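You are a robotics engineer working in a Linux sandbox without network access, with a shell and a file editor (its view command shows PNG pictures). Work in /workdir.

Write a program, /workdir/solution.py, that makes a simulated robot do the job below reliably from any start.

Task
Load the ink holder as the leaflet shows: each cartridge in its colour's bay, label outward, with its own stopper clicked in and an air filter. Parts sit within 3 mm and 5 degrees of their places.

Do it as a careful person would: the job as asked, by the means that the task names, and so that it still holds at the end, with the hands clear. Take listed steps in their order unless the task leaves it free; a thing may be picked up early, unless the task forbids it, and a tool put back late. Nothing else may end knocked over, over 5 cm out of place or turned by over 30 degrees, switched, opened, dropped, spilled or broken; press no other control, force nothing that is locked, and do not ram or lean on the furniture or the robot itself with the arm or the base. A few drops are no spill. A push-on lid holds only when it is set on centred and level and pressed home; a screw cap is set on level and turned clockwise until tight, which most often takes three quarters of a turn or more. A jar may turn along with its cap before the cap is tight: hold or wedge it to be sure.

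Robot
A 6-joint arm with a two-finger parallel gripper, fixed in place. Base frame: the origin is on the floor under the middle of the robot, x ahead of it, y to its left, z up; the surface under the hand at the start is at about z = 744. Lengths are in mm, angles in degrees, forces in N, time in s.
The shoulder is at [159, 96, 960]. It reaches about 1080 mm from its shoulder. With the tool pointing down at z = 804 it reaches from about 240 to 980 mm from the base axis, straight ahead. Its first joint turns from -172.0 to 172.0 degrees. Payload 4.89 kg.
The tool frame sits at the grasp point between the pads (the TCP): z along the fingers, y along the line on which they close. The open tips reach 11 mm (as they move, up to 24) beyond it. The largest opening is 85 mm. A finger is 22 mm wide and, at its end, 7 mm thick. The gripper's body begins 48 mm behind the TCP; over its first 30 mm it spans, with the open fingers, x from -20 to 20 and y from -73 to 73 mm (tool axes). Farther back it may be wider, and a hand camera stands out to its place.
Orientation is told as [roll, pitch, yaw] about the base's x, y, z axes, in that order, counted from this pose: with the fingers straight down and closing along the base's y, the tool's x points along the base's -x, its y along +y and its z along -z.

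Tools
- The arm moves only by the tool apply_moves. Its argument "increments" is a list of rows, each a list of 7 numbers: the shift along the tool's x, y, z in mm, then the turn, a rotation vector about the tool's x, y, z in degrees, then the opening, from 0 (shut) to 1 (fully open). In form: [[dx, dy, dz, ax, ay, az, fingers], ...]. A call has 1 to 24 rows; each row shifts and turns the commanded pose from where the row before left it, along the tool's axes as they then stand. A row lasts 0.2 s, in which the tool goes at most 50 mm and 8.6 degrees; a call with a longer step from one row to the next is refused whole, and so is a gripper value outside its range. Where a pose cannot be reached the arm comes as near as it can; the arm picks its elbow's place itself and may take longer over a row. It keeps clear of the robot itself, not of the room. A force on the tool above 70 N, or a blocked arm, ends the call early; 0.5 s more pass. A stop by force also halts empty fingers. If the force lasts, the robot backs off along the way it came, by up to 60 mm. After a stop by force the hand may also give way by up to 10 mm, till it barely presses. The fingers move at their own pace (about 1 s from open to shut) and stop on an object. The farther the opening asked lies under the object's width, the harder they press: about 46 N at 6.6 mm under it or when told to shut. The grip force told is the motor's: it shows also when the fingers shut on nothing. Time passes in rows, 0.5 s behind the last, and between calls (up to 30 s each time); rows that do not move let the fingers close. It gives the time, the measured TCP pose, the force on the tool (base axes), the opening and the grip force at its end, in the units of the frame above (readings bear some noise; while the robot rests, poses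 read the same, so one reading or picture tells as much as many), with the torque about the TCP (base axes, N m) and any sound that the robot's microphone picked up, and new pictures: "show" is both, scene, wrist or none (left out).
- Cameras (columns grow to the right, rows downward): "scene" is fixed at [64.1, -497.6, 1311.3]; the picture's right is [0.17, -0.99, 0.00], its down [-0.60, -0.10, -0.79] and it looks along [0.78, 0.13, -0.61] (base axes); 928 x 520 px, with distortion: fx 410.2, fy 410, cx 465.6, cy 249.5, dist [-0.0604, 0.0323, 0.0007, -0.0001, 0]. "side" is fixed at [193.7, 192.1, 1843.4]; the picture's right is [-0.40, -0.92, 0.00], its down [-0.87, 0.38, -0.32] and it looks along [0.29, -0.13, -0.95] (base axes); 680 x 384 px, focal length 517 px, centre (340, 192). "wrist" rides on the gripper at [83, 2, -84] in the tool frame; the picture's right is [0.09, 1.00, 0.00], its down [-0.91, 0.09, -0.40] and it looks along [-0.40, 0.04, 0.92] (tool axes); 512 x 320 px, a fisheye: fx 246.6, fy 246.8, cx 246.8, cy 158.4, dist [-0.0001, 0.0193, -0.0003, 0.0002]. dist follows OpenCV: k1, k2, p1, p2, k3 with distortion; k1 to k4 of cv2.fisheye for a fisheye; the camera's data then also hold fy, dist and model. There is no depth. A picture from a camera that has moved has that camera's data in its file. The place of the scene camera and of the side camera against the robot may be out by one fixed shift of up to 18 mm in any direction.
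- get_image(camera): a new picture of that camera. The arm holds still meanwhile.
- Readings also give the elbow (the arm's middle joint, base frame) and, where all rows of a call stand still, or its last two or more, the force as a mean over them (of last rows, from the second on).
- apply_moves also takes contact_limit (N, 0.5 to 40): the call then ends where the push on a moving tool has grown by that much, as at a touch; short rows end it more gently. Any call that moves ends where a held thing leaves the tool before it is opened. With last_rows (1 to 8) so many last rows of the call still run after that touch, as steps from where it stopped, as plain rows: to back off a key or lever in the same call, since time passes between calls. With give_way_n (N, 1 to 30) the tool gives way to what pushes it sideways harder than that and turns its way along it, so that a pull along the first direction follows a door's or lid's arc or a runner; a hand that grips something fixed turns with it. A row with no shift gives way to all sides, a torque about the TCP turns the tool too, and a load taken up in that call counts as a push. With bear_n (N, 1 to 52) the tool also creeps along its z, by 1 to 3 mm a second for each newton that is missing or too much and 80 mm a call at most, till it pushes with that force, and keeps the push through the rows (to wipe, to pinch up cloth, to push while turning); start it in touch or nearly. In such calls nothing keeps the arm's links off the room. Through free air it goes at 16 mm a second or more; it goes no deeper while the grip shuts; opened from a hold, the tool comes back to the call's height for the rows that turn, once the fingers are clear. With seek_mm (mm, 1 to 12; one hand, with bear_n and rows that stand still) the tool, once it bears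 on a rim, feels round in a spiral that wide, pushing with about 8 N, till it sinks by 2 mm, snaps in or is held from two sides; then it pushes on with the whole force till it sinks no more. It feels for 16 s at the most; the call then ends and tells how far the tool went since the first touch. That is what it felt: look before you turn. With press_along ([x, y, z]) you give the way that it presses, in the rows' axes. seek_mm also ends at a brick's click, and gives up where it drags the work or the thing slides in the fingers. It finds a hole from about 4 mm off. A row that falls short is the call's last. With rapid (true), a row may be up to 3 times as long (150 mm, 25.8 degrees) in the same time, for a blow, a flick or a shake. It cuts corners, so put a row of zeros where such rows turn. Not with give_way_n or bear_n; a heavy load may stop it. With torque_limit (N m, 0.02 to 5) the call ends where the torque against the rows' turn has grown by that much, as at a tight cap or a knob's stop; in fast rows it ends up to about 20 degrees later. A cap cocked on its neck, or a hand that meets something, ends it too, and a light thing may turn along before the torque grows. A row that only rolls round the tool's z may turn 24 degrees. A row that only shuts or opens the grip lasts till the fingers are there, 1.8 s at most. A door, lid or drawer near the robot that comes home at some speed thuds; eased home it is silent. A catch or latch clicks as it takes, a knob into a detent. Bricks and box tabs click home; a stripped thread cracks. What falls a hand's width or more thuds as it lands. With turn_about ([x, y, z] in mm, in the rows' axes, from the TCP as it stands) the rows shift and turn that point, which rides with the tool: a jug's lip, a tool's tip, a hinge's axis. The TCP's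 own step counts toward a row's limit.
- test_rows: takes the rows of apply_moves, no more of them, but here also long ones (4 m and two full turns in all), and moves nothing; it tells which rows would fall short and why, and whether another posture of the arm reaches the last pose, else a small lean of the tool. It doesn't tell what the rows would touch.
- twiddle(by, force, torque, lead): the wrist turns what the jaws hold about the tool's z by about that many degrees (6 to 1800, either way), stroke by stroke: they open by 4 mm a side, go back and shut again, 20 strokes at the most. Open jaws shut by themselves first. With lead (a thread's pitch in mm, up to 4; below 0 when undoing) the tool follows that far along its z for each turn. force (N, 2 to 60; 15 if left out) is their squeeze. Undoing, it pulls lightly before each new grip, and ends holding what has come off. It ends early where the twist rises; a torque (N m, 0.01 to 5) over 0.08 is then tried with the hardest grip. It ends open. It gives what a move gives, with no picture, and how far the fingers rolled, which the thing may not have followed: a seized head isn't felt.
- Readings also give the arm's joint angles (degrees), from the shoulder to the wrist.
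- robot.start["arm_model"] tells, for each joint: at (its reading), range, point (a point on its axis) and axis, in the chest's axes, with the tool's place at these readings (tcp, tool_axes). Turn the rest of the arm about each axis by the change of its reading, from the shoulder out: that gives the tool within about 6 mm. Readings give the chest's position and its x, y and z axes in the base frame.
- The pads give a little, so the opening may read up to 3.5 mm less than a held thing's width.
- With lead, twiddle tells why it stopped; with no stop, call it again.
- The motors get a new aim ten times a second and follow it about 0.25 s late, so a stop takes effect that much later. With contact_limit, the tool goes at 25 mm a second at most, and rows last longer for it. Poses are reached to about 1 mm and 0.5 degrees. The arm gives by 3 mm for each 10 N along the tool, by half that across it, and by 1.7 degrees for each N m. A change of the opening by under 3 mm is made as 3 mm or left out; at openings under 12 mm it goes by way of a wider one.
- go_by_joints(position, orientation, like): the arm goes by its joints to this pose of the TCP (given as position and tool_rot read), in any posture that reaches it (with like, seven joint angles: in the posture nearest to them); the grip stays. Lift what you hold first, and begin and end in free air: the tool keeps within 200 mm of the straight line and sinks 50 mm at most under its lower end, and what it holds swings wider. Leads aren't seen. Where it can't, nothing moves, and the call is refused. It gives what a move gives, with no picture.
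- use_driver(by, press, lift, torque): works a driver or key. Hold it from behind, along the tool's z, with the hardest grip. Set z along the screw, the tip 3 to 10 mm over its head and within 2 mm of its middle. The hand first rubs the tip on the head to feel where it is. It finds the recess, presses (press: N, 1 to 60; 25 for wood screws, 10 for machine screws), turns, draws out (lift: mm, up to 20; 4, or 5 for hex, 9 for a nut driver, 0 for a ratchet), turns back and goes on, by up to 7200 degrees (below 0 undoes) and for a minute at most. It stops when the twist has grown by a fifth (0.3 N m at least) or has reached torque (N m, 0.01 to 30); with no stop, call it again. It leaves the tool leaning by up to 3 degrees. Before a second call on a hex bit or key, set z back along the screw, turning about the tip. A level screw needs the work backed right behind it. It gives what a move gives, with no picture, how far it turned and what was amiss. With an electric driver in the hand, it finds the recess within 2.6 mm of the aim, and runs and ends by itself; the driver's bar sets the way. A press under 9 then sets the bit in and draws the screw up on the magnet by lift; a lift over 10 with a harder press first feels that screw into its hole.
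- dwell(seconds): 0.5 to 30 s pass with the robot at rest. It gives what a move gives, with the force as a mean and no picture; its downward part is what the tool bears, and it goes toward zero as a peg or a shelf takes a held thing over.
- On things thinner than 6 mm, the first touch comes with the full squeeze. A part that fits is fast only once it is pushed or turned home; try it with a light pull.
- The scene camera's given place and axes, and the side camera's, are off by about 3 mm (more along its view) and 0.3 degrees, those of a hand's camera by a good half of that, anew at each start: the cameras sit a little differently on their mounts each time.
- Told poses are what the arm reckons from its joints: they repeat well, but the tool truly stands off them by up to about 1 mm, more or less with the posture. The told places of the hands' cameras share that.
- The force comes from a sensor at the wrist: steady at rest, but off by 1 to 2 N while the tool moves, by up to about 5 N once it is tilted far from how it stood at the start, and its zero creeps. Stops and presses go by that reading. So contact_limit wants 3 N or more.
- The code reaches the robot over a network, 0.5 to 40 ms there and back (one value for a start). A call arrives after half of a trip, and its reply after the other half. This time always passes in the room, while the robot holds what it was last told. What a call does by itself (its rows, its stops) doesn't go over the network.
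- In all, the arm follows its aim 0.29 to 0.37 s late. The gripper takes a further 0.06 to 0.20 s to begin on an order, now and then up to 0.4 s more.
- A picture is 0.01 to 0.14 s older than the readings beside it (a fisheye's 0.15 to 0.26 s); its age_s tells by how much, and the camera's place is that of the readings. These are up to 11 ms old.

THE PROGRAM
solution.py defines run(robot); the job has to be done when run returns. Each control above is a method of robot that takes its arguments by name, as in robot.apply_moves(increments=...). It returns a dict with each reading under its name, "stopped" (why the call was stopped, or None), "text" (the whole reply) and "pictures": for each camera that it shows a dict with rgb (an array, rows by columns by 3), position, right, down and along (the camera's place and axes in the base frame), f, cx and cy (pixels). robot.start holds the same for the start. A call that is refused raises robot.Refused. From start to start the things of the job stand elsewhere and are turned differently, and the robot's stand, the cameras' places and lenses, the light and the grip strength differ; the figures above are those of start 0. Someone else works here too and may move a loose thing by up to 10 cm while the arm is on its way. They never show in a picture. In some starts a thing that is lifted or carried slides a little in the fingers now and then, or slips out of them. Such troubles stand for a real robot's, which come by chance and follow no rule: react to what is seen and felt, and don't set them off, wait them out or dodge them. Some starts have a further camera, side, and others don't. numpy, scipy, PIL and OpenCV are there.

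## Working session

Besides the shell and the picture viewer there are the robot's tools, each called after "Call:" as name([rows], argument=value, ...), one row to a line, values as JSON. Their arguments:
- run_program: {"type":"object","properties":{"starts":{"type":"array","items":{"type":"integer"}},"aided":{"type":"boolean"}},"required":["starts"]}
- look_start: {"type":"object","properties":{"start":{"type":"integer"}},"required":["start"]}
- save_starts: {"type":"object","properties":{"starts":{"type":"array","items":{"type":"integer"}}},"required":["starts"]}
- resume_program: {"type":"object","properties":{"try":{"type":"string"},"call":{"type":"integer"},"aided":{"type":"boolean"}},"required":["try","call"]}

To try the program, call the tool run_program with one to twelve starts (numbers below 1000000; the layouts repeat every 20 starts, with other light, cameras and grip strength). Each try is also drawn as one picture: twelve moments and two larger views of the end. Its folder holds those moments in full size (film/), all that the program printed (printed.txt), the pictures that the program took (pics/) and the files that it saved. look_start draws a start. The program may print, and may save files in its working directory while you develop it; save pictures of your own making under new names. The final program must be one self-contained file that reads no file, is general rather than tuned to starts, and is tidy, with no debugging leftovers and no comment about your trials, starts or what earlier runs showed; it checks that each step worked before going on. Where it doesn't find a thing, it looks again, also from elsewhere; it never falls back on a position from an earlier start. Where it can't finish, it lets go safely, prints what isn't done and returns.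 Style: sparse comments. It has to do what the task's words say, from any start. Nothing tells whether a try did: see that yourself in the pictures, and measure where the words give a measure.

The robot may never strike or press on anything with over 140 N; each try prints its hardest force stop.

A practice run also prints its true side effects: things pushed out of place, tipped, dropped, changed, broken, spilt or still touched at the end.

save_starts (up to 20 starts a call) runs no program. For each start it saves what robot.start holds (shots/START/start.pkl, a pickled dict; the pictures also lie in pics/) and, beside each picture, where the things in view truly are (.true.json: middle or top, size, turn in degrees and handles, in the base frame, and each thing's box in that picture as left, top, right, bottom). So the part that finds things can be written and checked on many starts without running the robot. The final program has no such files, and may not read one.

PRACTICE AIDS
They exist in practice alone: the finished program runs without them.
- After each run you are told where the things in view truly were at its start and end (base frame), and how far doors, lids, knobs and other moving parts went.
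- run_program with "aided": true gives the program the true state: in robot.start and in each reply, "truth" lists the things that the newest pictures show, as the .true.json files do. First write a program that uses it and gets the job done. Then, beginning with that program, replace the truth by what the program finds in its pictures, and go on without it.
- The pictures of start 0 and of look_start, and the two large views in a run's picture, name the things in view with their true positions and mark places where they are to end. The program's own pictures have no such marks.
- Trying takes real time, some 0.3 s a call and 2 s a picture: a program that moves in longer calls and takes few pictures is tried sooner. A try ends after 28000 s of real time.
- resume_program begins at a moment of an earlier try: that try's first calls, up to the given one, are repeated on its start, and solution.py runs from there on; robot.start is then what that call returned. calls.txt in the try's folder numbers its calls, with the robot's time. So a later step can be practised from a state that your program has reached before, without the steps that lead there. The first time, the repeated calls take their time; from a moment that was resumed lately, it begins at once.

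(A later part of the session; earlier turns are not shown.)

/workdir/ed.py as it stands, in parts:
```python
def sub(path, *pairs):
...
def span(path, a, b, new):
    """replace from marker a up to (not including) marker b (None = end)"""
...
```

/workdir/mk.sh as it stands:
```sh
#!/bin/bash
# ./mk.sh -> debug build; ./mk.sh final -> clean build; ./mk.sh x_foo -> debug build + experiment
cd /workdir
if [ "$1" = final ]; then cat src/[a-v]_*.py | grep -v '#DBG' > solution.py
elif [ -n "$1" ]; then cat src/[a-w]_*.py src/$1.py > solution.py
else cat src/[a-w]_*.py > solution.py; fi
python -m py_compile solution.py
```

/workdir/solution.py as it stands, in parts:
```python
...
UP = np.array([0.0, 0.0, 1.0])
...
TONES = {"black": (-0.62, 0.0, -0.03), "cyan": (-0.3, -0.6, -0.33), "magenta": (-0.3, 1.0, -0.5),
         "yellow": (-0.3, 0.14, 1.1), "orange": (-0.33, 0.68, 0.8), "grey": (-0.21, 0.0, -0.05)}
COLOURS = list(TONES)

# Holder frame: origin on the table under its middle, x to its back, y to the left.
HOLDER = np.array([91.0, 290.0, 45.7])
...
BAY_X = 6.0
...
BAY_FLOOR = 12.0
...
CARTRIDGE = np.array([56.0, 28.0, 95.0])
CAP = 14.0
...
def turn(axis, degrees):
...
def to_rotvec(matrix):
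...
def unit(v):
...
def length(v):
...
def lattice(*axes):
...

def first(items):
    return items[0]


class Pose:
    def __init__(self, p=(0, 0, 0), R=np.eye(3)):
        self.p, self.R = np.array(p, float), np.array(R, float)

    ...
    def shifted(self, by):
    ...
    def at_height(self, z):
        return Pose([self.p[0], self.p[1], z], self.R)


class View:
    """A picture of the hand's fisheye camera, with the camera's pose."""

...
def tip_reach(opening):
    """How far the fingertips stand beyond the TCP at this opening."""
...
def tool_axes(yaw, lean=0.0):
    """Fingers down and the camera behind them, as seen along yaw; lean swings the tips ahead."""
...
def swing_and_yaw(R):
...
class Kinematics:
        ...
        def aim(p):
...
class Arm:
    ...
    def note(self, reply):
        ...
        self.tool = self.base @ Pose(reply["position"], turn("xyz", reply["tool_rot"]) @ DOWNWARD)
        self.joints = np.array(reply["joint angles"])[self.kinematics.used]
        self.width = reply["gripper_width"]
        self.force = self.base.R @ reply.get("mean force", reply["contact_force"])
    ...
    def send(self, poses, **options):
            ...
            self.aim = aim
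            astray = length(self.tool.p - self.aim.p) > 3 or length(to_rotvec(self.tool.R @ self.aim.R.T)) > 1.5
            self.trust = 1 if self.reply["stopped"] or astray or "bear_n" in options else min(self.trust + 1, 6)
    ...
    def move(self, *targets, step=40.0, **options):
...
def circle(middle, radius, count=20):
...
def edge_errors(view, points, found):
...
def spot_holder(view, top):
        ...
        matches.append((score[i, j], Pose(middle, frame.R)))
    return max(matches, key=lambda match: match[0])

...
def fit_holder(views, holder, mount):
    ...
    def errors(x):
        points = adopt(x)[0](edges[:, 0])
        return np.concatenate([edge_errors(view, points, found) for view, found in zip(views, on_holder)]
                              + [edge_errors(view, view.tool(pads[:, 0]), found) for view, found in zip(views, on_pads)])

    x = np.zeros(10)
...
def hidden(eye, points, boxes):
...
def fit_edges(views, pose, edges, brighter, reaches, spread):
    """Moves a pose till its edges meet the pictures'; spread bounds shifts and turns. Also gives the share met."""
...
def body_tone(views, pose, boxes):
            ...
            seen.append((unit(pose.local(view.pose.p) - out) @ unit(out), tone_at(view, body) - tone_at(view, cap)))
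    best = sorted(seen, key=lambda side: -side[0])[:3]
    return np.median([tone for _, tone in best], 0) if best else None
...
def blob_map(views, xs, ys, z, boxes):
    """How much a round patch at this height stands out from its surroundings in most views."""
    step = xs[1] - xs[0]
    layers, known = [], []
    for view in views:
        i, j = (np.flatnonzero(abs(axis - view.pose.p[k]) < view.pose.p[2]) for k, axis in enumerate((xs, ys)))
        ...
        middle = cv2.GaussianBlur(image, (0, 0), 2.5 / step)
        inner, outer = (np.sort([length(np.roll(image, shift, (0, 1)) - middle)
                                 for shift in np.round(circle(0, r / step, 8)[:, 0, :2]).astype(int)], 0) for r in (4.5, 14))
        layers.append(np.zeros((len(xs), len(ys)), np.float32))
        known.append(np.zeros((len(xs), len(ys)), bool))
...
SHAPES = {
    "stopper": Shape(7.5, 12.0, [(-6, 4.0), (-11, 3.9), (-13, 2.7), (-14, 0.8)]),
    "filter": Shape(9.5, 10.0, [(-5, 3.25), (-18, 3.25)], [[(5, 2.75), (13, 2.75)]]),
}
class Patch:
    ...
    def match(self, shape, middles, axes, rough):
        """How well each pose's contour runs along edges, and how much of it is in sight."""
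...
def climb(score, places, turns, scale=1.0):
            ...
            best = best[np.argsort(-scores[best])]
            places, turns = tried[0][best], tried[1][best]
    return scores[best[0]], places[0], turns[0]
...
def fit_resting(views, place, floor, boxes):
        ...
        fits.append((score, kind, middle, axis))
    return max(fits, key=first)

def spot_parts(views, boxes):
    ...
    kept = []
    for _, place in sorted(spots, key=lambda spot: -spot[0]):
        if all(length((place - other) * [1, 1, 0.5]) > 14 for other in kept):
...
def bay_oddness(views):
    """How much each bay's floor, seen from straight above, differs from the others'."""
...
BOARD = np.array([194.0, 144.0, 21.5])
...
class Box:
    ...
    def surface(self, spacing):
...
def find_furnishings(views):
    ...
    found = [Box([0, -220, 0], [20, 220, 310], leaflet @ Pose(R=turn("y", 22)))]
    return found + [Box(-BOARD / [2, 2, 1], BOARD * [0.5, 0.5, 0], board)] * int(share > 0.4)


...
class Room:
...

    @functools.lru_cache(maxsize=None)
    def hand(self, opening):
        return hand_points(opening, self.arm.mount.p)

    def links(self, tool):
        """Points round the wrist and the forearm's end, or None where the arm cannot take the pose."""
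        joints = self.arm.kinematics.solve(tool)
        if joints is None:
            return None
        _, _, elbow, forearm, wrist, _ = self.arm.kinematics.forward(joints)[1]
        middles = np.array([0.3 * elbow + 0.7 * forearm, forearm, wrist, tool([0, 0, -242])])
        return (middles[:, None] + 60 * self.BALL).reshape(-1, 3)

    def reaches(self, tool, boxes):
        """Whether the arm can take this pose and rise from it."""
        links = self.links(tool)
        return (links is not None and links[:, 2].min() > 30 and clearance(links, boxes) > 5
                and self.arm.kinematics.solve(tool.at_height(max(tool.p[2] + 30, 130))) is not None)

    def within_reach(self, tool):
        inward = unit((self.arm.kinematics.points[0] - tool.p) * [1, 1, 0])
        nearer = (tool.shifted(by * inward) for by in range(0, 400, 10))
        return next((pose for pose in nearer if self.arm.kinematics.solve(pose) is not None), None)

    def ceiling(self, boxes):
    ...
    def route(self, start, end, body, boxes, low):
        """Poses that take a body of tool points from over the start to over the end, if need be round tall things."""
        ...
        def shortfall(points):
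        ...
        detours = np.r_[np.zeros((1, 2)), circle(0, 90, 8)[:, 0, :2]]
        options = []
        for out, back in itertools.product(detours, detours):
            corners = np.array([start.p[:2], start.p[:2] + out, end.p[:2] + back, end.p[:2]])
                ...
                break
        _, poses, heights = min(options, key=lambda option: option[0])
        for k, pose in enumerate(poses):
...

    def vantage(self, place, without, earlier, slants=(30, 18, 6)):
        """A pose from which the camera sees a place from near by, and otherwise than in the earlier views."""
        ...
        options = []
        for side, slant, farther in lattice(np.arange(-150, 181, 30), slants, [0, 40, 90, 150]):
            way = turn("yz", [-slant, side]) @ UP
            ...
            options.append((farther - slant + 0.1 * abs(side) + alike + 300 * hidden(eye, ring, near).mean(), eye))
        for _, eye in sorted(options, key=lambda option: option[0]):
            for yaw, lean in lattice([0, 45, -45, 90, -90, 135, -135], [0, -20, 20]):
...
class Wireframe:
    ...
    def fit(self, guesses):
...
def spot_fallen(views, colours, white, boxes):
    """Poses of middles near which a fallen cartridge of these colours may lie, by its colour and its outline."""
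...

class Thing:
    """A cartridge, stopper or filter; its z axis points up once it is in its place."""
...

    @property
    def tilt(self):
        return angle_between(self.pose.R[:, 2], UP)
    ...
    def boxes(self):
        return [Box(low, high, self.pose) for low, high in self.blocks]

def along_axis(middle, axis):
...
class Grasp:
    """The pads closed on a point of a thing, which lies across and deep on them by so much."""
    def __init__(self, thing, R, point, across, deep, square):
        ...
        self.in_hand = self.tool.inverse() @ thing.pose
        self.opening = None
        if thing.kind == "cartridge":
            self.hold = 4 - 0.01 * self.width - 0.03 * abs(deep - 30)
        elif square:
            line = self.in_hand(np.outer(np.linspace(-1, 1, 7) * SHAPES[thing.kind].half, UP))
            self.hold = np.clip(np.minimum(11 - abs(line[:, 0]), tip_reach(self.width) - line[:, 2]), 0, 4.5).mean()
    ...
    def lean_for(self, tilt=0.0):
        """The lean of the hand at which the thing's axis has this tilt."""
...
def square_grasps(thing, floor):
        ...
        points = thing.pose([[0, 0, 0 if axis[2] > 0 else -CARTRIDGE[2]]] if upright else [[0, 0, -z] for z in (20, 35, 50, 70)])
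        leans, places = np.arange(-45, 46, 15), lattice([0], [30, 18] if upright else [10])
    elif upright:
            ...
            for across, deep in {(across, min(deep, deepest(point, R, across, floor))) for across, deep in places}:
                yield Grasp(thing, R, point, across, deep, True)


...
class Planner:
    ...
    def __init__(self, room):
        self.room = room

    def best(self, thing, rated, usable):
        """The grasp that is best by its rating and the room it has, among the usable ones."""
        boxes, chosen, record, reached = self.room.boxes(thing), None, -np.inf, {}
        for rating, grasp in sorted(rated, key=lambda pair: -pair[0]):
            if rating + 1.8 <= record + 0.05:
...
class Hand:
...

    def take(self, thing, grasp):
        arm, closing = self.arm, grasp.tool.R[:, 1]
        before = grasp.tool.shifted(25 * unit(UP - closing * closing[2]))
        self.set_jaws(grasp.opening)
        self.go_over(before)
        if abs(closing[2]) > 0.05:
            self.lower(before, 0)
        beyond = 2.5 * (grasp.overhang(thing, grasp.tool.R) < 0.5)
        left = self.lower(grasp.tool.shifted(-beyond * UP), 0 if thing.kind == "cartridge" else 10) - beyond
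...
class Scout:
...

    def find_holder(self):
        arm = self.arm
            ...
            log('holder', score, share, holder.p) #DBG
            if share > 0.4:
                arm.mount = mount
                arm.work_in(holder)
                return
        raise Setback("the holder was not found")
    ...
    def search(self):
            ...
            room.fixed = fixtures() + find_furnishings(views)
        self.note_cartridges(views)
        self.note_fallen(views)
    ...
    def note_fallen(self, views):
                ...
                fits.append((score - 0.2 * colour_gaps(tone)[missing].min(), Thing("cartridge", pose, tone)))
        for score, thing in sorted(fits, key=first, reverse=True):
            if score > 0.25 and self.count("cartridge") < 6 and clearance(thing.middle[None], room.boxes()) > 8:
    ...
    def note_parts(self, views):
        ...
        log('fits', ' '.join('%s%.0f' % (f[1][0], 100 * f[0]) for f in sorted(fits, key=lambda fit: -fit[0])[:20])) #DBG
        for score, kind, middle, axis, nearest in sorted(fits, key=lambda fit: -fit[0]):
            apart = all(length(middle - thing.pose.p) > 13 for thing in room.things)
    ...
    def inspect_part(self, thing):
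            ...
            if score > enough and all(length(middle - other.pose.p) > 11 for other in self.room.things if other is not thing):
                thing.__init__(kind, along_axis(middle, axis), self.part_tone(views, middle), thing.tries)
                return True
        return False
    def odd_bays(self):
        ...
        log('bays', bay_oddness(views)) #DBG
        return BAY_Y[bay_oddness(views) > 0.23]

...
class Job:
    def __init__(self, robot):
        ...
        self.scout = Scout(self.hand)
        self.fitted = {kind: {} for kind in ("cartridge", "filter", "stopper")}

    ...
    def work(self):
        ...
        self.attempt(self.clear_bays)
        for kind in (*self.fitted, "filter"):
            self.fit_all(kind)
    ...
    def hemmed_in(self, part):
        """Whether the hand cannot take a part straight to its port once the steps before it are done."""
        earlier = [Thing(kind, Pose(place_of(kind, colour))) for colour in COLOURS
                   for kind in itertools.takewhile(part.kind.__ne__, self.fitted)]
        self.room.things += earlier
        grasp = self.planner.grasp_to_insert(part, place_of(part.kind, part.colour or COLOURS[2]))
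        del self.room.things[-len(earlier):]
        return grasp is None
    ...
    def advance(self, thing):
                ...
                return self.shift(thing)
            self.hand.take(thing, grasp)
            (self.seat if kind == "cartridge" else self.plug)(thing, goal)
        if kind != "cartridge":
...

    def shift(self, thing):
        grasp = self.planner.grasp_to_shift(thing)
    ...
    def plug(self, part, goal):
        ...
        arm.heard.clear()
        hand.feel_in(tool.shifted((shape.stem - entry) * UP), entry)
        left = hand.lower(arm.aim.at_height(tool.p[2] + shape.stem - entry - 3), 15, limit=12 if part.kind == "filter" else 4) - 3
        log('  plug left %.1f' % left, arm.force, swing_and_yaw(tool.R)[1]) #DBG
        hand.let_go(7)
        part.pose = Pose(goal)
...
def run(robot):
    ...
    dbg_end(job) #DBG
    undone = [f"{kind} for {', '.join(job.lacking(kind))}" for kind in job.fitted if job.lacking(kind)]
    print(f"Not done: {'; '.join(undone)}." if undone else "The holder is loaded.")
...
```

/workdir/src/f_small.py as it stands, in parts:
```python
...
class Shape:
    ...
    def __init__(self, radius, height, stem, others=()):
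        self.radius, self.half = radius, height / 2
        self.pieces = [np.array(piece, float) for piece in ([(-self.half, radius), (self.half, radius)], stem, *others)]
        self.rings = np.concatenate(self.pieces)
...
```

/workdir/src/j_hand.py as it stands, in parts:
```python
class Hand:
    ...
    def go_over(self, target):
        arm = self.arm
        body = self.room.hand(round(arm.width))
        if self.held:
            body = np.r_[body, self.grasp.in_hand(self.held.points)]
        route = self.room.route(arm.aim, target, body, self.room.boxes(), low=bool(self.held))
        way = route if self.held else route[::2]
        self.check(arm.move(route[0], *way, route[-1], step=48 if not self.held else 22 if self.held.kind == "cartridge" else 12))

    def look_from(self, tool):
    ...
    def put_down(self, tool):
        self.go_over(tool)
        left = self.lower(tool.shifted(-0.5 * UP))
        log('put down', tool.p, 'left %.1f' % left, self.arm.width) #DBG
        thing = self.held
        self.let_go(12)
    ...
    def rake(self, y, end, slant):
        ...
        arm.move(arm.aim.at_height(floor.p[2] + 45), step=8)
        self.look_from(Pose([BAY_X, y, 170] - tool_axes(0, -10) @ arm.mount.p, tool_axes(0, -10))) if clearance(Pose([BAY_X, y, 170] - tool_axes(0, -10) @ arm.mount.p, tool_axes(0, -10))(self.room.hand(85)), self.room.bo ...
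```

```bash
cd /workdir && cat ed.py && cp -r src src_023
python - <<'EOF'
from ed import *
span('h_plan','class Thing:','    @property\n    def tilt','''@functools.lru_cache(maxsize=None)
def solid(kind):
    """Corners (low, high) of boxes round a kind of thing, and points on its surface."""
    if kind == "cartridge":
        block = -CARTRIDGE / [2, 2, 1], CARTRIDGE * [0.5, 0.5, 0]
        return [block], Box(*block).surface(7)
    pieces = SHAPES[kind].pieces
    blocks = [([-radius, -radius, start], [radius, radius, end]) for (start, radius), *_, (end, _) in pieces]
    rings = np.concatenate([np.linspace(a, b, 4) for piece in pieces for a, b in zip(piece, piece[1:])])
    return blocks, np.concatenate([circle(z * UP, radius, 24)[:, 0] for z, radius in rings])


class Thing:
    """A cartridge, stopper or filter; its z axis points up once it is in its place."""

    def __init__(self, kind, pose, tone=None):
        self.kind, self.pose, self.tone = kind, pose, tone
        self.colour, self.done, self.tries = None, False, 0

    @property
    def points(self):
        return solid(self.kind)[1]

''')
sub('h_plan','for low, high in self.blocks]','for low, high in solid(self.kind)[0]]',
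'''        self.opening = None
''','''        self.opening = None
        self.meets_knuckles = np.any((abs(on_pads[:, 0]) < 23) & (on_pads[:, 2] < -49))
''',
'[30, 18] if upright else [10])','[30, 18] if upright else [10, 0])',
'''                yield Grasp(thing, R, point, across, deep, True)
''','''                grasp = Grasp(thing, R, point, across, deep, True)
                if not grasp.meets_knuckles:
                    yield grasp
''',
'''        self.room = room

    def best''','''        self.room, self.failed = room, []

    def best''',
'''            options = []
            for gap in''','''            rating -= 0.8 * sum(grasp.tool.is_near(tool, 8, 10) for tool in self.failed)
            options = []
            for gap in''')
sub('a_geom','''        return Pose([self.p[0], self.p[1], z], self.R)
''','''        return Pose([self.p[0], self.p[1], z], self.R)

    def is_near(self, other, distance, degrees):
        return length(self.p - other.p) <= distance and length(to_rotvec(self.R @ other.R.T)) <= degrees
''')
sub('b_arm','astray = length(self.tool.p - self.aim.p) > 3 or length(to_rotvec(self.tool.R @ self.aim.R.T)) > 1.5','astray = not self.tool.is_near(self.aim, 3, 1.5)',
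'''        self.joints = np.array(reply["joint angles"])[self.kinematics.used]
''','')
sub('k_eyes','''                thing.__init__(kind, along_axis(middle, axis), self.part_tone(views, middle), thing.tries)
''','''                thing.kind, thing.pose, thing.tone = kind, along_axis(middle, axis), self.part_tone(views, middle)
''','bay_oddness(views) > 0.23','bay_oddness(views) > 0.16')
sub('m_job','''        earlier = [Thing(kind, Pose(place_of(kind, colour))) for colour in COLOURS
                   for kind in itertools.takewhile(part.kind.__ne__, self.fitted)]
''','''        earlier = [Thing(kind, Pose(place_of(kind, colour)))
                   for kind in STEPS[:STEPS.index(part.kind)] for colour in COLOURS]
''','for kind in ("cartridge", "filter", "stopper")}','for kind in STEPS}',
'(*self.fitted, "filter")','(*STEPS, "filter")',
'''            self.hand.take(thing, grasp)
            (self''','''            self.take(thing, grasp)
            (self''',
'''            self.hand.take(thing, grasp)
            self.set_aside()''','''            self.take(thing, grasp)
            self.set_aside()''',
'''    def shift(self, thing):''','''    def take(self, thing, grasp):
        try:
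            self.hand.take(thing, grasp)
        except Setback:
            self.planner.failed.append(grasp.tool)
            raise

    def shift(self, thing):''',
'for kind in job.fitted if','for kind in STEPS if')
sub('a_geom','''COLOURS = list(TONES)
''','''COLOURS = list(TONES)
STEPS = ("cartridge", "filter", "stopper")
''')
EOF
grep -n "\.joints" src/*.py; ./mk.sh final; awk 'length>120{print FNR": "length}' solution.py | wc -l; wc -l solution.py; python -m pyflakes --version; python -m black --version; python -m pycodestyle --version; cat t6.py | head -30
```

```text
def sub(path, *pairs):
    path='/workdir/src/'+path+'.py'; s=open(path).read()
    for a,b in zip(pairs[::2],pairs[1::2]):
        assert s.count(a)==1,(path,s.count(a),a[:80]); s=s.replace(a,b)
    open(path,'w').write(s)
def span(path, a, b, new):
    """replace from marker a up to (not including) marker b (None = end)"""
    path='/workdir/src/'+path+'.py'; s=open(path).read(); assert s.count(a)==1,(path,s.count(a),a); i=s.index(a); j=len(s) if b is None else s.index(b,i+1)
    open(path,'w').write(s[:i]+new+s[j:])
25
1872 solution.py
from t4 import *
for s in map(int,sys.argv[1:]):
    job=world(s); P=job.planner; room=job.room; t0=time.time()
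    H=[t for t in room.things if t.kind!='cartridge' and job.hemmed_in(t)]
    print(s,'hemmed',time.time()-t0)
    for t in H:
        t0=time.time(); g=P.grasp_to_shift(t); print('  ',t.kind,t.pose.p,round(t.tilt),g and (g.square,round(g.hold,1),g.width,P.setting(t,g).p),round(time.time()-t0,1))
    c=[t for t in room.things if t.kind=='cartridge'][0]
    for p,R in (([120,151,14],turn('z',-30)@turn("y", 90) @ turn("z", 90)),([76,20,14],turn('z',90)@turn("y", 90) @ turn("z", 90)),([-100,20,28],turn("y", 90))):
        c.pose=Pose(p,R)@Pose([0,0,47.5]); t0=time.time(); g=P.grasp_to_shift(c)
        if g: e=P.setting(c,g); print('  lying',p,g.width,g.in_hand.p,swing_and_yaw(g.tool.R),(e@g.in_hand).R[:,2],e.p,time.time()-t0)
        else: tool,way=P.dragging(c); print('  drag',p,tool.p,swing_and_yaw(tool.R),way,time.time()-t0)
python3.13: No module named pyflakes
python3.13: No module named black
python3.13: No module named pycodestyle
```

```bash
cd /workdir && cat t4.py | head -30; awk 'length>120{print FNR": "$0}' solution.py
```

```text
from dev import *
np.set_printoptions(precision=1)
class FakeRobot: pass
def world(s):
    r=FakeRobot(); r.start=pickle.load(open(f'shots/{s%20}/start.pkl','rb')); job=Job(r)
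    c=pickle.load(open('data/cal.pkl','rb'))[s%20]; job.arm.work_in(Pose(*c[:2]))
    V=loadD(f'data/C{s}.pkl'); S=[v for v in V if v.tag=='survey']; job.arm.mount=V[0].mount
    def sv(): job.scout.surveys+=1; return S
    job.scout.survey=sv; job.scout.search(); return job
if __name__=='__main__':
  for s in map(int,sys.argv[1:]):
    job=world(s); P=job.planner; room=job.room
    for kind in job.fitted:
      for k,t in enumerate(sorted([t for t in room.things if t.kind==kind],key=lambda t:COLOURS.index(t.colour) if t.colour else 0)):
        k=COLOURS.index(t.colour) if t.colour else k%6
        goal=np.array([BAY_X,BAY_Y[k],SEATED_Z])+(0 if kind=='cartridge' else np.array([PORT_X[kind],0,SHAPES[kind].half]))
        t0=time.time(); v=room.vantage(t.pose.p,t,[]); t1=time.time(); g=P.grasp_to_insert(t,goal); mode='ins'
        if g is None: g=P.grasp_to_shift(t); mode='SHIFT'
        if g is None: print(kind,t.colour,t.pose.p,'NONE',time.time()-t1)
        else:
            e=P.insertion(t,g,goal) if mode=='ins' else P.setting(t,g); t2=time.time()
            R=room.route(g.tool,e,np.r_[room.hand(g.width),g.in_hand(t.points)],room.boxes(t),True)
            f=lambda T:'yaw %4.0f lean %3.0f'%(swing_and_yaw(T.R)[1],heading([-T.R[2,2],-T.R[2,0]]))
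            print(kind[:4],t.colour,'tilt %.0f'%t.tilt,mode,g.square,f(g.tool),'->',f(e),'w',g.width,g.opening,'hold %.1f entry %.1f'%(g.hold,g.overhang(t,e.R)),g.in_hand.p,'zmax %.0f'%max(p.p[2] for p in R),'t %.1f %.1f %.1f'%(t1-t0,t2-t1,time.time()-t2))
        t.pose=Pose(goal)
445:                               + [edge_errors(view, view.tool(pads[:, 0]), found) for view, found in zip(views, on_pads)])
617:                                  for shift in np.round(circle(0, r / step, 8)[:, 0, :2]).astype(int)], 0) for r in (4.5, 14))
675:         in_sight = ndimage.binary_erosion(~hidden(view.pose.p, self.frame(grid * (1 - 9 / self.range)), boxes), iterations=2)
711:     for keep, shift, swing in ((400, 3, 0.05), (80, 1.5, 0.12), (30, 0.8, 0.1), (10, 0.5, 0.06), (4, 0.25, 0.03), (2, 0.1, 0.015)):
716:             tried = places.repeat(24, 0) + scale * shift * noise[:, :3], unit(turns.repeat(24, 0) + swing / scale * noise[:, 3:])
927:             i, j = (np.clip((points[..., k] - axis[0]) / 5 + 0.5, 0, len(axis) - 1).astype(int) for k, axis in enumerate((self.XS, self.YS)))
940:             heights = np.maximum(shortfall(bodies[stage] + places[:, None]), 0 if low else np.interp(shares, [0, 1], [start.p[2], end.p[2]]))
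1023:     middles[:, 2] = support * np.clip(random.uniform(-1, 1.5, count), 0, 1) + np.abs(turns.as_matrix()[:, 2]) @ CARTRIDGE / 2
1027:     score, pose = wires.fit([rough @ Pose(z * UP, turn("x", flip)) for z, flip in lattice([-CAP, 0, CAP] * 3, [0, 180])])
1139:         points = thing.pose([[0, 0, 0 if axis[2] > 0 else -CARTRIDGE[2]]] if upright else [[0, 0, -z] for z in (20, 35, 50, 70)])
1146:         leans, places = [0, *np.outer([1, -1], [6, 12, 18, 21, 25, 30, 36, 42, 48, 55]).ravel()], lattice(np.arange(-6, 7), [1, 2.5, 4, 8])
1233:         return self.best(thing, [(self.rating(grasp) - 4 * s * np.sqrt(abs(1 - s * s)), grasp) for s, grasp in askew], usable)
1256:         tilts = {"cartridge": {0: 0, 90: 3}, "stopper": {90: 0, 105: 0.3, 118: 0.8}, "filter": {90: 0, 75: 0.3, 100: 0.5}}
1330:         self.check(arm.move(route[0], *way, route[-1], step=48 if not self.held else 22 if self.held.kind == "cartridge" else 12))
1352:         if arm.aim.p[2] < target.p[2] + gently + 2 or arm.move(target.shifted(gently * UP), step=4.5, contact_limit=limit + 1):
1440:         floor = self.roomiest([Pose([BAY_X, y, BAY_FLOOR + tip_reach(20) + 1.5], tool_axes(yaw)) for yaw in (90, -90)], 27)
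1469:         floor = self.roomiest([Pose(corner - R @ [0, -end * np.sign(R[0, 1]) * opening / 2, tip_reach(opening)], R) for R in turns], opening)
1511:         for x, lean, ys in ((-170, -10, range(-440, 441, 146)), (-15, -10, range(400, -501, -150)), (135, 0, range(-440, 441, 146))):
1554:         for near in [tool.at_height(50) for tool in self.hand.losses[-1:]] + list(spot_fallen(views, missing, self.white, boxes)):
1587:         wanted = [k for k, colour in enumerate(COLOURS) if not any(thing.done and thing.colour == colour for thing in things)]
1635:             if score > enough and all(length(middle - other.pose.p) > 11 for other in self.room.things if other is not thing):
1656:             pose, share = max((fit_edges([view], expected.shifted(-slid * UP), *edges, (8, 4, 2, 2), np.r_[9 - 8.7 * closing, 0.1 + 9 * closing])
1666:         if thing.kind == "cartridge" and share < 0.45 or abs(grasp.lean_for()) > 30 and length(seen.p - grasp.in_hand.p) > 3.5:
1754:         return min(loose, key=lambda thing: (thing.tries // 3, wanted.index(thing.colour), length(thing.pose.p - self.arm.tool.p)), default=None)
1838:         left = hand.lower(arm.aim.at_height(tool.p[2] + shape.stem - entry - 3), 15, limit=12 if part.kind == "filter" else 4) - 3
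```

```bash
cd /workdir && python - <<'EOF'
from ed import *
sub('d_holder','''        return np.concatenate([edge_errors(view, points, found) for view, found in zip(views, on_holder)]
                              + [edge_errors(view, view.tool(pads[:, 0]), found) for view, found in zip(views, on_pads)])
''','''        of_holder = [edge_errors(view, points, found) for view, found in zip(views, on_holder)]
        of_pads = [edge_errors(view, view.tool(pads[:, 0]), found) for view, found in zip(views, on_pads)]
        return np.concatenate(of_holder + of_pads)
''','key=lambda match: match[0]','key=first')
sub('a_geom','''def first(items):
    return items[0]
''','''def first(items):
    return items[0]


def best_first(scored):
    return sorted(scored, key=first, reverse=True)
''')
sub('f_small','''        inner, outer = (np.sort([length(np.roll(image, shift, (0, 1)) - middle)
                                 for shift in np.round(circle(0, r / step, 8)[:, 0, :2]).astype(int)], 0) for r in (4.5, 14))
''','''        inner, outer = np.sort([[length(np.roll(image, by, (0, 1)) - middle) for by in ring] for ring in rings], 1)
''','''    step = xs[1] - xs[0]
    layers''','''    step = xs[1] - xs[0]
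    rings = [np.round(circle(0, radius / step, 8)[:, 0, :2]).astype(int) for radius in (4.5, 14)]
    layers''',
'''        in_sight = ndimage.binary_erosion(~hidden(view.pose.p, self.frame(grid * (1 - 9 / self.range)), boxes), iterations=2)
''','''        behind = hidden(view.pose.p, self.frame(grid * (1 - 9 / self.range)), boxes)
        in_sight = ndimage.binary_erosion(~behind, iterations=2)
''',
'''    for keep, shift, swing in ((400, 3, 0.05), (80, 1.5, 0.12), (30, 0.8, 0.1), (10, 0.5, 0.06), (4, 0.25, 0.03), (2, 0.1, 0.015)):
''','''    stages = (400, 3, 0.05), (80, 1.5, 0.12), (30, 0.8, 0.1), (10, 0.5, 0.06), (4, 0.25, 0.03), (2, 0.1, 0.015)
    for keep, shift, swing in stages:
''',
'''            tried = places.repeat(24, 0) + scale * shift * noise[:, :3], unit(turns.repeat(24, 0) + swing / scale * noise[:, 3:])
            scores = score(*tried, shift > 1)
''','''            places = places.repeat(24, 0) + scale * shift * noise[:, :3]
            turns = unit(turns.repeat(24, 0) + swing / scale * noise[:, 3:])
            scores = score(places, turns, shift > 1)
''','places, turns = tried[0][best], tried[1][best]','places, turns = places[best], turns[best]',
'sorted(spots, key=lambda spot: -spot[0])','best_first(spots)')
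sub('e_cartridge','sorted(seen, key=lambda side: -side[0])','best_first(seen)')
sub('g_room','''            i, j = (np.clip((points[..., k] - axis[0]) / 5 + 0.5, 0, len(axis) - 1).astype(int) for k, axis in enumerate((self.XS, self.YS)))
''','''            i, j = (np.clip((points[..., k] - axis[0]) / 5 + 0.5, 0, len(axis) - 1).astype(int)
                    for k, axis in enumerate((self.XS, self.YS)))
''',
'''            heights = np.maximum(shortfall(bodies[stage] + places[:, None]), 0 if low else np.interp(shares, [0, 1], [start.p[2], end.p[2]]))
''','''            lowest = 0 if low else np.interp(shares, [0, 1], [start.p[2], end.p[2]])
            heights = np.maximum(shortfall(bodies[stage] + places[:, None]), lowest)
''','min(options, key=lambda option: option[0])','min(options, key=first)','sorted(options, key=lambda option: option[0])','sorted(options, key=first)',
'earlier, slants=(30, 18, 6)):','earlier):','30), slants, [0','30), [30, 18, 6], [0')
sub('g_tumbled','''    middles[:, 2] = support * np.clip(random.uniform(-1, 1.5, count), 0, 1) + np.abs(turns.as_matrix()[:, 2]) @ CARTRIDGE / 2
''','''    propped = support * np.clip(random.uniform(-1, 1.5, count), 0, 1)
    middles[:, 2] = propped + np.abs(turns.as_matrix()[:, 2]) @ CARTRIDGE / 2
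''',
'''    score, pose = wires.fit([rough @ Pose(z * UP, turn("x", flip)) for z, flip in lattice([-CAP, 0, CAP] * 3, [0, 180])])
''','''    mistakable = [rough @ Pose(z * UP, turn("x", flip)) for z, flip in lattice([-CAP, 0, CAP] * 3, [0, 180])]
    score, pose = wires.fit(mistakable)
''')
sub('h_plan','''        points = thing.pose([[0, 0, 0 if axis[2] > 0 else -CARTRIDGE[2]]] if upright else [[0, 0, -z] for z in (20, 35, 50, 70)])
''','''        upper_end = 0 if axis[2] > 0 else CARTRIDGE[2]
        points = thing.pose(np.outer([upper_end] if upright else [20, 35, 50, 70], -UP))
''',
'''        leans, places = [0, *np.outer([1, -1], [6, 12, 18, 21, 25, 30, 36, 42, 48, 55]).ravel()], lattice(np.arange(-6, 7), [1, 2.5, 4, 8])
''','''        leans = [0, *np.outer([1, -1], [6, 12, 18, 21, 25, 30, 36, 42, 48, 55]).ravel()]
        places = lattice(np.arange(-6, 7), [1, 2.5, 4, 8])
''',
'''        return self.best(thing, [(self.rating(grasp) - 4 * s * np.sqrt(abs(1 - s * s)), grasp) for s, grasp in askew], usable)
''','''        rated = [(self.rating(grasp) - 4 * sine * np.sqrt(abs(1 - sine ** 2)), grasp) for sine, grasp in askew]
        return self.best(thing, rated, usable)
''',
'''        tilts = {"cartridge": {0: 0, 90: 3}, "stopper": {90: 0, 105: 0.3, 118: 0.8}, "filter": {90: 0, 75: 0.3, 100: 0.5}}
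''','''        tilts = {"cartridge": {0: 0, 90: 3},
                 "stopper": {90: 0, 105: 0.3, 118: 0.8},
                 "filter": {90: 0, 75: 0.3, 100: 0.5}}
''','sorted(rated, key=lambda pair: -pair[0])','best_first(rated)',
'''            if thing.kind == "cartridge":
                rated += [(self.rating(grasp), grasp)] * int(thing.tilt < 0.1 and abs(lean) < 20)
''','''            if thing.kind == "cartridge":
                if thing.tilt < 0.1 and abs(lean) < 20:
                    rated.append((self.rating(grasp), grasp))
''')
sub('g_room','''    return found + [Box(-BOARD / [2, 2, 1], BOARD * [0.5, 0.5, 0], board)] * int(share > 0.4)
''','''    if share > 0.4:
        found.append(Box(-BOARD / [2, 2, 1], BOARD * [0.5, 0.5, 0], board))
    return found
''')
sub('j_hand','''        way = route if self.held else route[::2]
        self.check(arm.move(route[0], *way, route[-1], step=48 if not self.held else 22 if self.held.kind == "cartridge" else 12))
''','''        way, step = (route, 22 if self.held.kind == "cartridge" else 12) if self.held else (route[::2], 48)
        self.check(arm.move(route[0], *way, route[-1], step=step))
''',
'''        arm = self.arm
        if arm.aim.p[2] < target.p[2] + gently + 2 or arm.move(target.shifted(gently * UP), step=4.5, contact_limit=limit + 1):
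''','''        arm, near = self.arm, target.shifted(gently * UP)
        if arm.aim.p[2] < near.p[2] + 2 or arm.move(near, step=4.5, contact_limit=limit + 1):
''',
'''        floor = self.roomiest([Pose([BAY_X, y, BAY_FLOOR + tip_reach(20) + 1.5], tool_axes(yaw)) for yaw in (90, -90)], 27)
''','''        middle = [BAY_X, y, BAY_FLOOR + tip_reach(20) + 1.5]
        floor = self.roomiest([Pose(middle, tool_axes(yaw)) for yaw in (90, -90)], 27)
''',
'''        floor = self.roomiest([Pose(corner - R @ [0, -end * np.sign(R[0, 1]) * opening / 2, tip_reach(opening)], R) for R in turns], opening)
''','''        tools = [Pose(corner - R @ [0, -end * np.sign(R[0, 1]) * opening / 2, tip_reach(opening)], R) for R in turns]
        floor = self.roomiest(tools, opening)
''')
s=open('src/j_hand.py').read(); i=s.index('        self.look_from(Pose([BAY_X, y, 170]'); open('src/j_hand.py','w').write(s[:i])
sub('k_eyes','''        for x, lean, ys in ((-170, -10, range(-440, 441, 146)), (-15, -10, range(400, -501, -150)), (135, 0, range(-440, 441, 146))):
''','''        out, back = range(-440, 441, 146), range(400, -501, -150)
        for x, lean, ys in ((-170, -10, out), (-15, -10, back), (135, 0, out)):
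''',
'''        for near in [tool.at_height(50) for tool in self.hand.losses[-1:]] + list(spot_fallen(views, missing, self.white, boxes)):
''','''        where_lost = [tool.at_height(50) for tool in self.hand.losses[-1:]]
        for near in (*where_lost, *spot_fallen(views, missing, self.white, boxes)):
''',
'''        wanted = [k for k, colour in enumerate(COLOURS) if not any(thing.done and thing.colour == colour for thing in things)]
''','''        placed = [thing.colour for thing in things if thing.done]
        wanted = [k for k, colour in enumerate(COLOURS) if colour not in placed]
''',
'''            if score > enough and all(length(middle - other.pose.p) > 11 for other in self.room.things if other is not thing):
''','''            apart = all(length(middle - other.pose.p) > 11 for other in self.room.things if other is not thing)
            if score > enough and apart:
''',
'''            pose, share = max((fit_edges([view], expected.shifted(-slid * UP), *edges, (8, 4, 2, 2), np.r_[9 - 8.7 * closing, 0.1 + 9 * closing])
''','''            play = np.r_[9 - 8.7 * closing, 0.1 + 9 * closing]
            pose, share = max((fit_edges([view], expected.shifted(-slid * UP), *edges, (8, 4, 2, 2), play)
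''',
'''        if thing.kind == "cartridge" and share < 0.45 or abs(grasp.lean_for()) > 30 and length(seen.p - grasp.in_hand.p) > 3.5:
''','''        unrecognised = thing.kind == "cartridge" and share < 0.45
        if unrecognised or (abs(grasp.lean_for()) > 30 and length(seen.p - grasp.in_hand.p) > 3.5):
''',
'sorted(fits, key=first, reverse=True)','best_first(fits)','nearest in sorted(fits, key=lambda fit: -fit[0])','nearest in best_first(fits)')
sub('m_job','''        return min(loose, key=lambda thing: (thing.tries // 3, wanted.index(thing.colour), length(thing.pose.p - self.arm.tool.p)), default=None)
''','''        return min(loose, default=None, key=lambda thing: (
            thing.tries // 3, wanted.index(thing.colour), length(thing.pose.p - self.arm.tool.p)))
''',
'''        hand.feel_in(tool.shifted((shape.stem - entry) * UP), entry)
        left = hand.lower(arm.aim.at_height(tool.p[2] + shape.stem - entry - 3), 15, limit=12 if part.kind == "filter" else 4) - 3
        log('  plug left %.1f' % left, arm.force, swing_and_yaw(tool.R)[1]) #DBG
''','''        bottom = tool.shifted((shape.stem - entry) * UP)
        hand.feel_in(bottom, entry)
        hand.lower(arm.aim.at_height(bottom.p[2] - 3), 15, limit=12 if part.kind == "filter" else 4)
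        log('  plug left %.1f' % (arm.tool.p[2] - bottom.p[2]), arm.force, swing_and_yaw(tool.R)[1]) #DBG
''')
EOF
cat > lint.py <<'EOF'
import ast,collections,re,builtins,symtable
src=open('solution.py').read(); t=ast.parse(src)
loads=collections.Counter(n.id for n in ast.walk(t) if isinstance(n,ast.Name) and isinstance(n.ctx,ast.Load))
attrs=collections.Counter(n.attr for n in ast.walk(t) if isinstance(n,ast.Attribute) and isinstance(n.ctx,ast.Load))
for n in ast.walk(t):
    if isinstance(n,(ast.FunctionDef,ast.ClassDef)) and not loads[n.name]+attrs[n.name] and not n.name.startswith('__') and n.name!='run': print('unused def',n.name)
    if isinstance(n,ast.Attribute) and isinstance(n.ctx,ast.Store) and not attrs[n.attr]: print('unused attr',n.attr)
    if isinstance(n,ast.FunctionDef):
        L={m.id for m in ast.walk(n) if isinstance(m,ast.Name) and isinstance(m.ctx,ast.Load)}
        S={m.id for m in ast.walk(n) if isinstance(m,ast.Name) and isinstance(m.ctx,ast.Store)}|{a.arg for a in n.args.args}
        if S-L-{'_','self'}: print('unused local',n.name,S-L-{'_','self'})
st=symtable.symtable(src,'s','exec'); G={s.get_name() for s in st.get_symbols() if s.is_assigned() or s.is_imported()}
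print('unused global',[g for g in G if not loads[g]])
def walk(s):
    for y in s.get_symbols():
        if y.is_global() and y.get_name() not in G and not hasattr(builtins,y.get_name()): print('UNDEFINED',s.get_name(),y.get_name())
    for c in s.get_children(): walk(c)
walk(st)
for k,l in enumerate(src.splitlines(),1):
    if len(l)>120 or l!=l.rstrip() or 'dbg' in l.lower(): print('line',k,l[:60])
for m in re.finditer(r'[^\n]\n(\n{0,1}|\n{3,})(def |class |@functools)',src):
    if not src[:m.start()+1].split('\n')[-1].startswith('@'): print('blank lines',src[:m.end()].count('\n')+1)
EOF
./mk.sh final; python lint.py; export OMP_NUM_THREADS=1; python t6.py 100 115 2>&1 | cut -c1-200
```

```text
unused local put_down {'left'}
unused attr radius
unused global []
   0 board [  36.3 -265.8   21.5] -3.62 0.91 leaflet [216. 218.   4.]
Traceback (most recent call last):
  File "/workdir/t6.py", line 3, in <module>
    job=world(s); P=job.planner; room=job.room; t0=time.time()
  File "/workdir/t4.py", line 9, in world
    job.scout.survey=sv; job.scout.search(); return job
                         ~~~~~~~~~~~~~~~~^^
  File "/workdir/src/k_eyes.py", line 49, in search
    self.note_parts(views)
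    ~~~~~~~~~~~~~~~^^^^^^^
  File "/workdir/src/k_eyes.py", line 99, in note_parts
    score, *fit = fit_resting(nearest, place, floor_under(place, boxes), boxes)
                  ~~~~~~~~~~~^^^^^^^^^^^^^^^^^^^^^^^^^^^^^^^^^^^^^^^^^^^^^^^^^^
  File "/workdir/src/f_small.py", line 152, in fit_resting
    score, middle, axis = fit_part(patches, shape, middles, guesses, misplaced)
                          ~~~~~~~~^^^^^^^^^^^^^^^^^^^^^^^^^^^^^^^^^^^^^^^^^^^^^
  File "/workdir/src/f_small.py", line 129, in fit_part
    return climb(score, middles, axes)
  File "/workdir/src/f_small.py", line 119, in climb
    best = scores.reshape(-1, 24).argmax(1) + 24 * np.arange(len(places))
           ~~~~~~~~~~~~~~~~~~~~~~~~~~~~~~~~~^~~~~~~~~~~~~~~~~~~~~~~~~~~~~
ValueError: operands could not be broadcast together with shapes (60,) (1440,) 
```

```bash
cd /workdir && python - <<'EOF'
from ed import *
sub('f_small','+ 24 * np.arange(len(places))','+ np.arange(0, len(places), 24)',
'''        self.radius, self.half = radius, height / 2
''','''        self.half = height / 2
''')
sub('j_hand','''        left = self.lower(tool.shifted(-0.5 * UP))
        log('put down', tool.p, 'left %.1f' % left, self.arm.width) #DBG
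''','''        self.lower(tool.shifted(-0.5 * UP))
        log('put down', tool.p, 'left %.1f' % (self.arm.tool.p[2] - tool.p[2]), self.arm.width) #DBG
''')
EOF
./mk.sh final; python lint.py; export OMP_NUM_THREADS=1; python t6.py 100 115 2>&1 | cut -c1-200
python - <<'EOF' 2>&1 | tail -8 | cut -c1-200
from t4 import *
job=world(100); P=job.planner; room=job.room
for t in room.things:
    if t.kind=='cartridge' and t.colour in COLOURS[:3]: t.pose=Pose(place_of('cartridge',t.colour))
c=[t for t in room.things if t.colour=='yellow' and t.kind=='cartridge'][0]
for fl in (0,180):
  c.pose=Pose([44.6,268.1,27.5],turn('z',137)@turn('y',90)@turn('z',fl))
  for k in range(3):
    t0=time.time(); g=P.grasp_to_shift(c); e=P.setting(c,g); print(g.width,g.in_hand.p,round(g.lean_for()),swing_and_yaw(g.tool.R),(e@g.in_hand).R[:,2],e.p,round(time.time()-t0,1)); P.failed.append(g.tool)
  P.failed.clear()
EOF
```

```text
unused global []
   0 board [  36.3 -265.8   21.5] -3.62 0.91 leaflet [216. 218.   4.]
   0 fits s66 s63 s62 s60 f60 f59 f59 s58 f58 s51 f49 s45 s35 s33 s32 s31 s31 s30 s30 s29
   0 search [('c', 'cyan', -23, 214, 95, 0), ('c', 'black', -166, 27, 95, 0), ('c', 'magenta', 15, 450, 95, 0), ('c', 'grey', -17, 374, 95, 0), ('c', 'orange', -82, 347, 95, 0), ('c', 'yellow', 126, 2
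100 hemmed 2.744082450866699
   stopper [ 136.3 -131.6    7.5] 90 (True, np.float64(2.2), 15.0, array([-143.1, -200. ,   27.7])) 1.6
   stopper [-77.2  60.9   7.5] 90 (False, 4, 21.5, array([-149.2,  179.5,   25.3])) 3.6
   stopper [-105.2  -17.     7.5] 90 (True, np.float64(4.5), 15.0, array([-153.5,  150. ,   25.5])) 1.1
   filter [175.4 -54.   10.5] 130 (True, np.float64(2.4), 19.0, array([-138.2, -200. ,   31.2])) 1.3
   stopper [ 147.5 -162.3    7.5] 90 (True, np.float64(4.4), 15.0, array([-156.5,  150. ,   27.2])) 0.8
  lying [120, 151, 14] 56.0 [-20.   -0.    9.9] (array([-0.,  0.,  0.]), -29.999999999999996) [ 0. -1.  0.] [-145.   122.5   23.9] 0.06798458099365234
  drag [76, 20, 14] [76.  20.  52.2] (array([ 0., -0.,  0.]), 0.0) [55.4 23.   0. ] 0.2049403190612793
  lying [-100, 20, 28] 28.0 [-20.    0.   13.9] (array([ 0., -0.,  0.]), 0.0) [-0. -1.  0.] [-145.   122.5   41.9] 0.07403850555419922
   0 board [  -4.  -284.6   21.5] -0.03 0.95 leaflet [204. 210.   4.]
   0 fits f73 f72 f72 f71 f71 s67 s64 s62 s58 f57 f57 f53 s50 s38 s38 s34 s34 s34 s32 s31
   0 search [('c', 'orange', -117, -32, 95, 0), ('c', 'cyan', 118, 235, 95, 0), ('c', 'grey', 92, 345, 95, 0), ('c', 'yellow', -127, 191, 95, 0), ('c', 'black', -140, 323, 95, 0), ('c', 'magenta', -19
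115 hemmed 3.683424711227417
   stopper [-59.5  78.9   9.4] 90 (False, np.float64(4.0), 18.5, array([-127.8,   79.4,   27.6])) 3.2
   stopper [ -16.1 -200.3   11.4] 42 (True, np.float64(3.1), 15.0, array([-156.4, -275. ,   27.8])) 1.1
   filter [64.2  1.2 11.4] 90 (False, 4, 31.5, array([-143.1,   97.2,   24.6])) 2.3
   stopper [  92.5 -373.     7.5] 90 (False, 4, 20.0, array([-149.5, -307. ,   25.3])) 1.7
  lying [120, 151, 14] 56.0 [-20.   -0.    9.9] (array([-0.,  0.,  0.]), -29.999999999999996) [-0.  1.  0.] [-145.   127.5   23.9] 0.18824052810668945
  drag [76, 20, 14] [76.  20.  52.2] (array([ 0., -0.,  0.]), 0.0) [60.  0.  0.] 0.20766854286193848
  lying [-100, 20, 28] 28.0 [-20.    0.   13.9] (array([ 0., -0.,  0.]), 0.0) [-0. -1.  0.] [-145.    72.5   41.9] 0.06300640106201172
   0 fits s66 s63 s62 s60 f60 f59 f59 s58 f58 s51 f49 s45 s35 s33 s32 s31 s31 s30 s30 s29
   0 search [('c', 'cyan', -23, 214, 95, 0), ('c', 'black', -166, 27, 95, 0), ('c', 'magenta', 15, 450, 95, 0), ('c', 'grey', -17, 374, 95, 0), ('c', 'orange', -82, 347, 95, 0), ('c', 'yellow', 126, 2
28.0 [20.   0.  13.9] -90 (array([ 0., -0.,  0.]), -43.0) [-0. -1.  0.] [-145.   197.5   41.9] 0.1
28.0 [19.3  0.  19. ] -105 (array([10.2, 11. , -0. ]), -43.0) [-0. -1.  0.] [-145.   201.1   41.4] 0.1
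28.0 [-20.    0.   13.9] 90 (array([ 0., -0.,  0.]), 137.0) [-0. -1.  0.] [-145.   197.5   41.9] 0.1
28.0 [20.   0.  13.9] -90 (array([ 0., -0.,  0.]), -43.0) [-0. -1.  0.] [-145.   197.5   41.9] 0.1
28.0 [19.3  0.  19. ] -105 (array([10.2, 11. , -0. ]), -43.0) [-0. -1.  0.] [-145.   201.1   41.4] 0.1
28.0 [-20.    0.   13.9] 90 (array([ 0., -0.,  0.]), 137.0) [-0. -1.  0.] [-145.   197.5   41.9] 0.1
```

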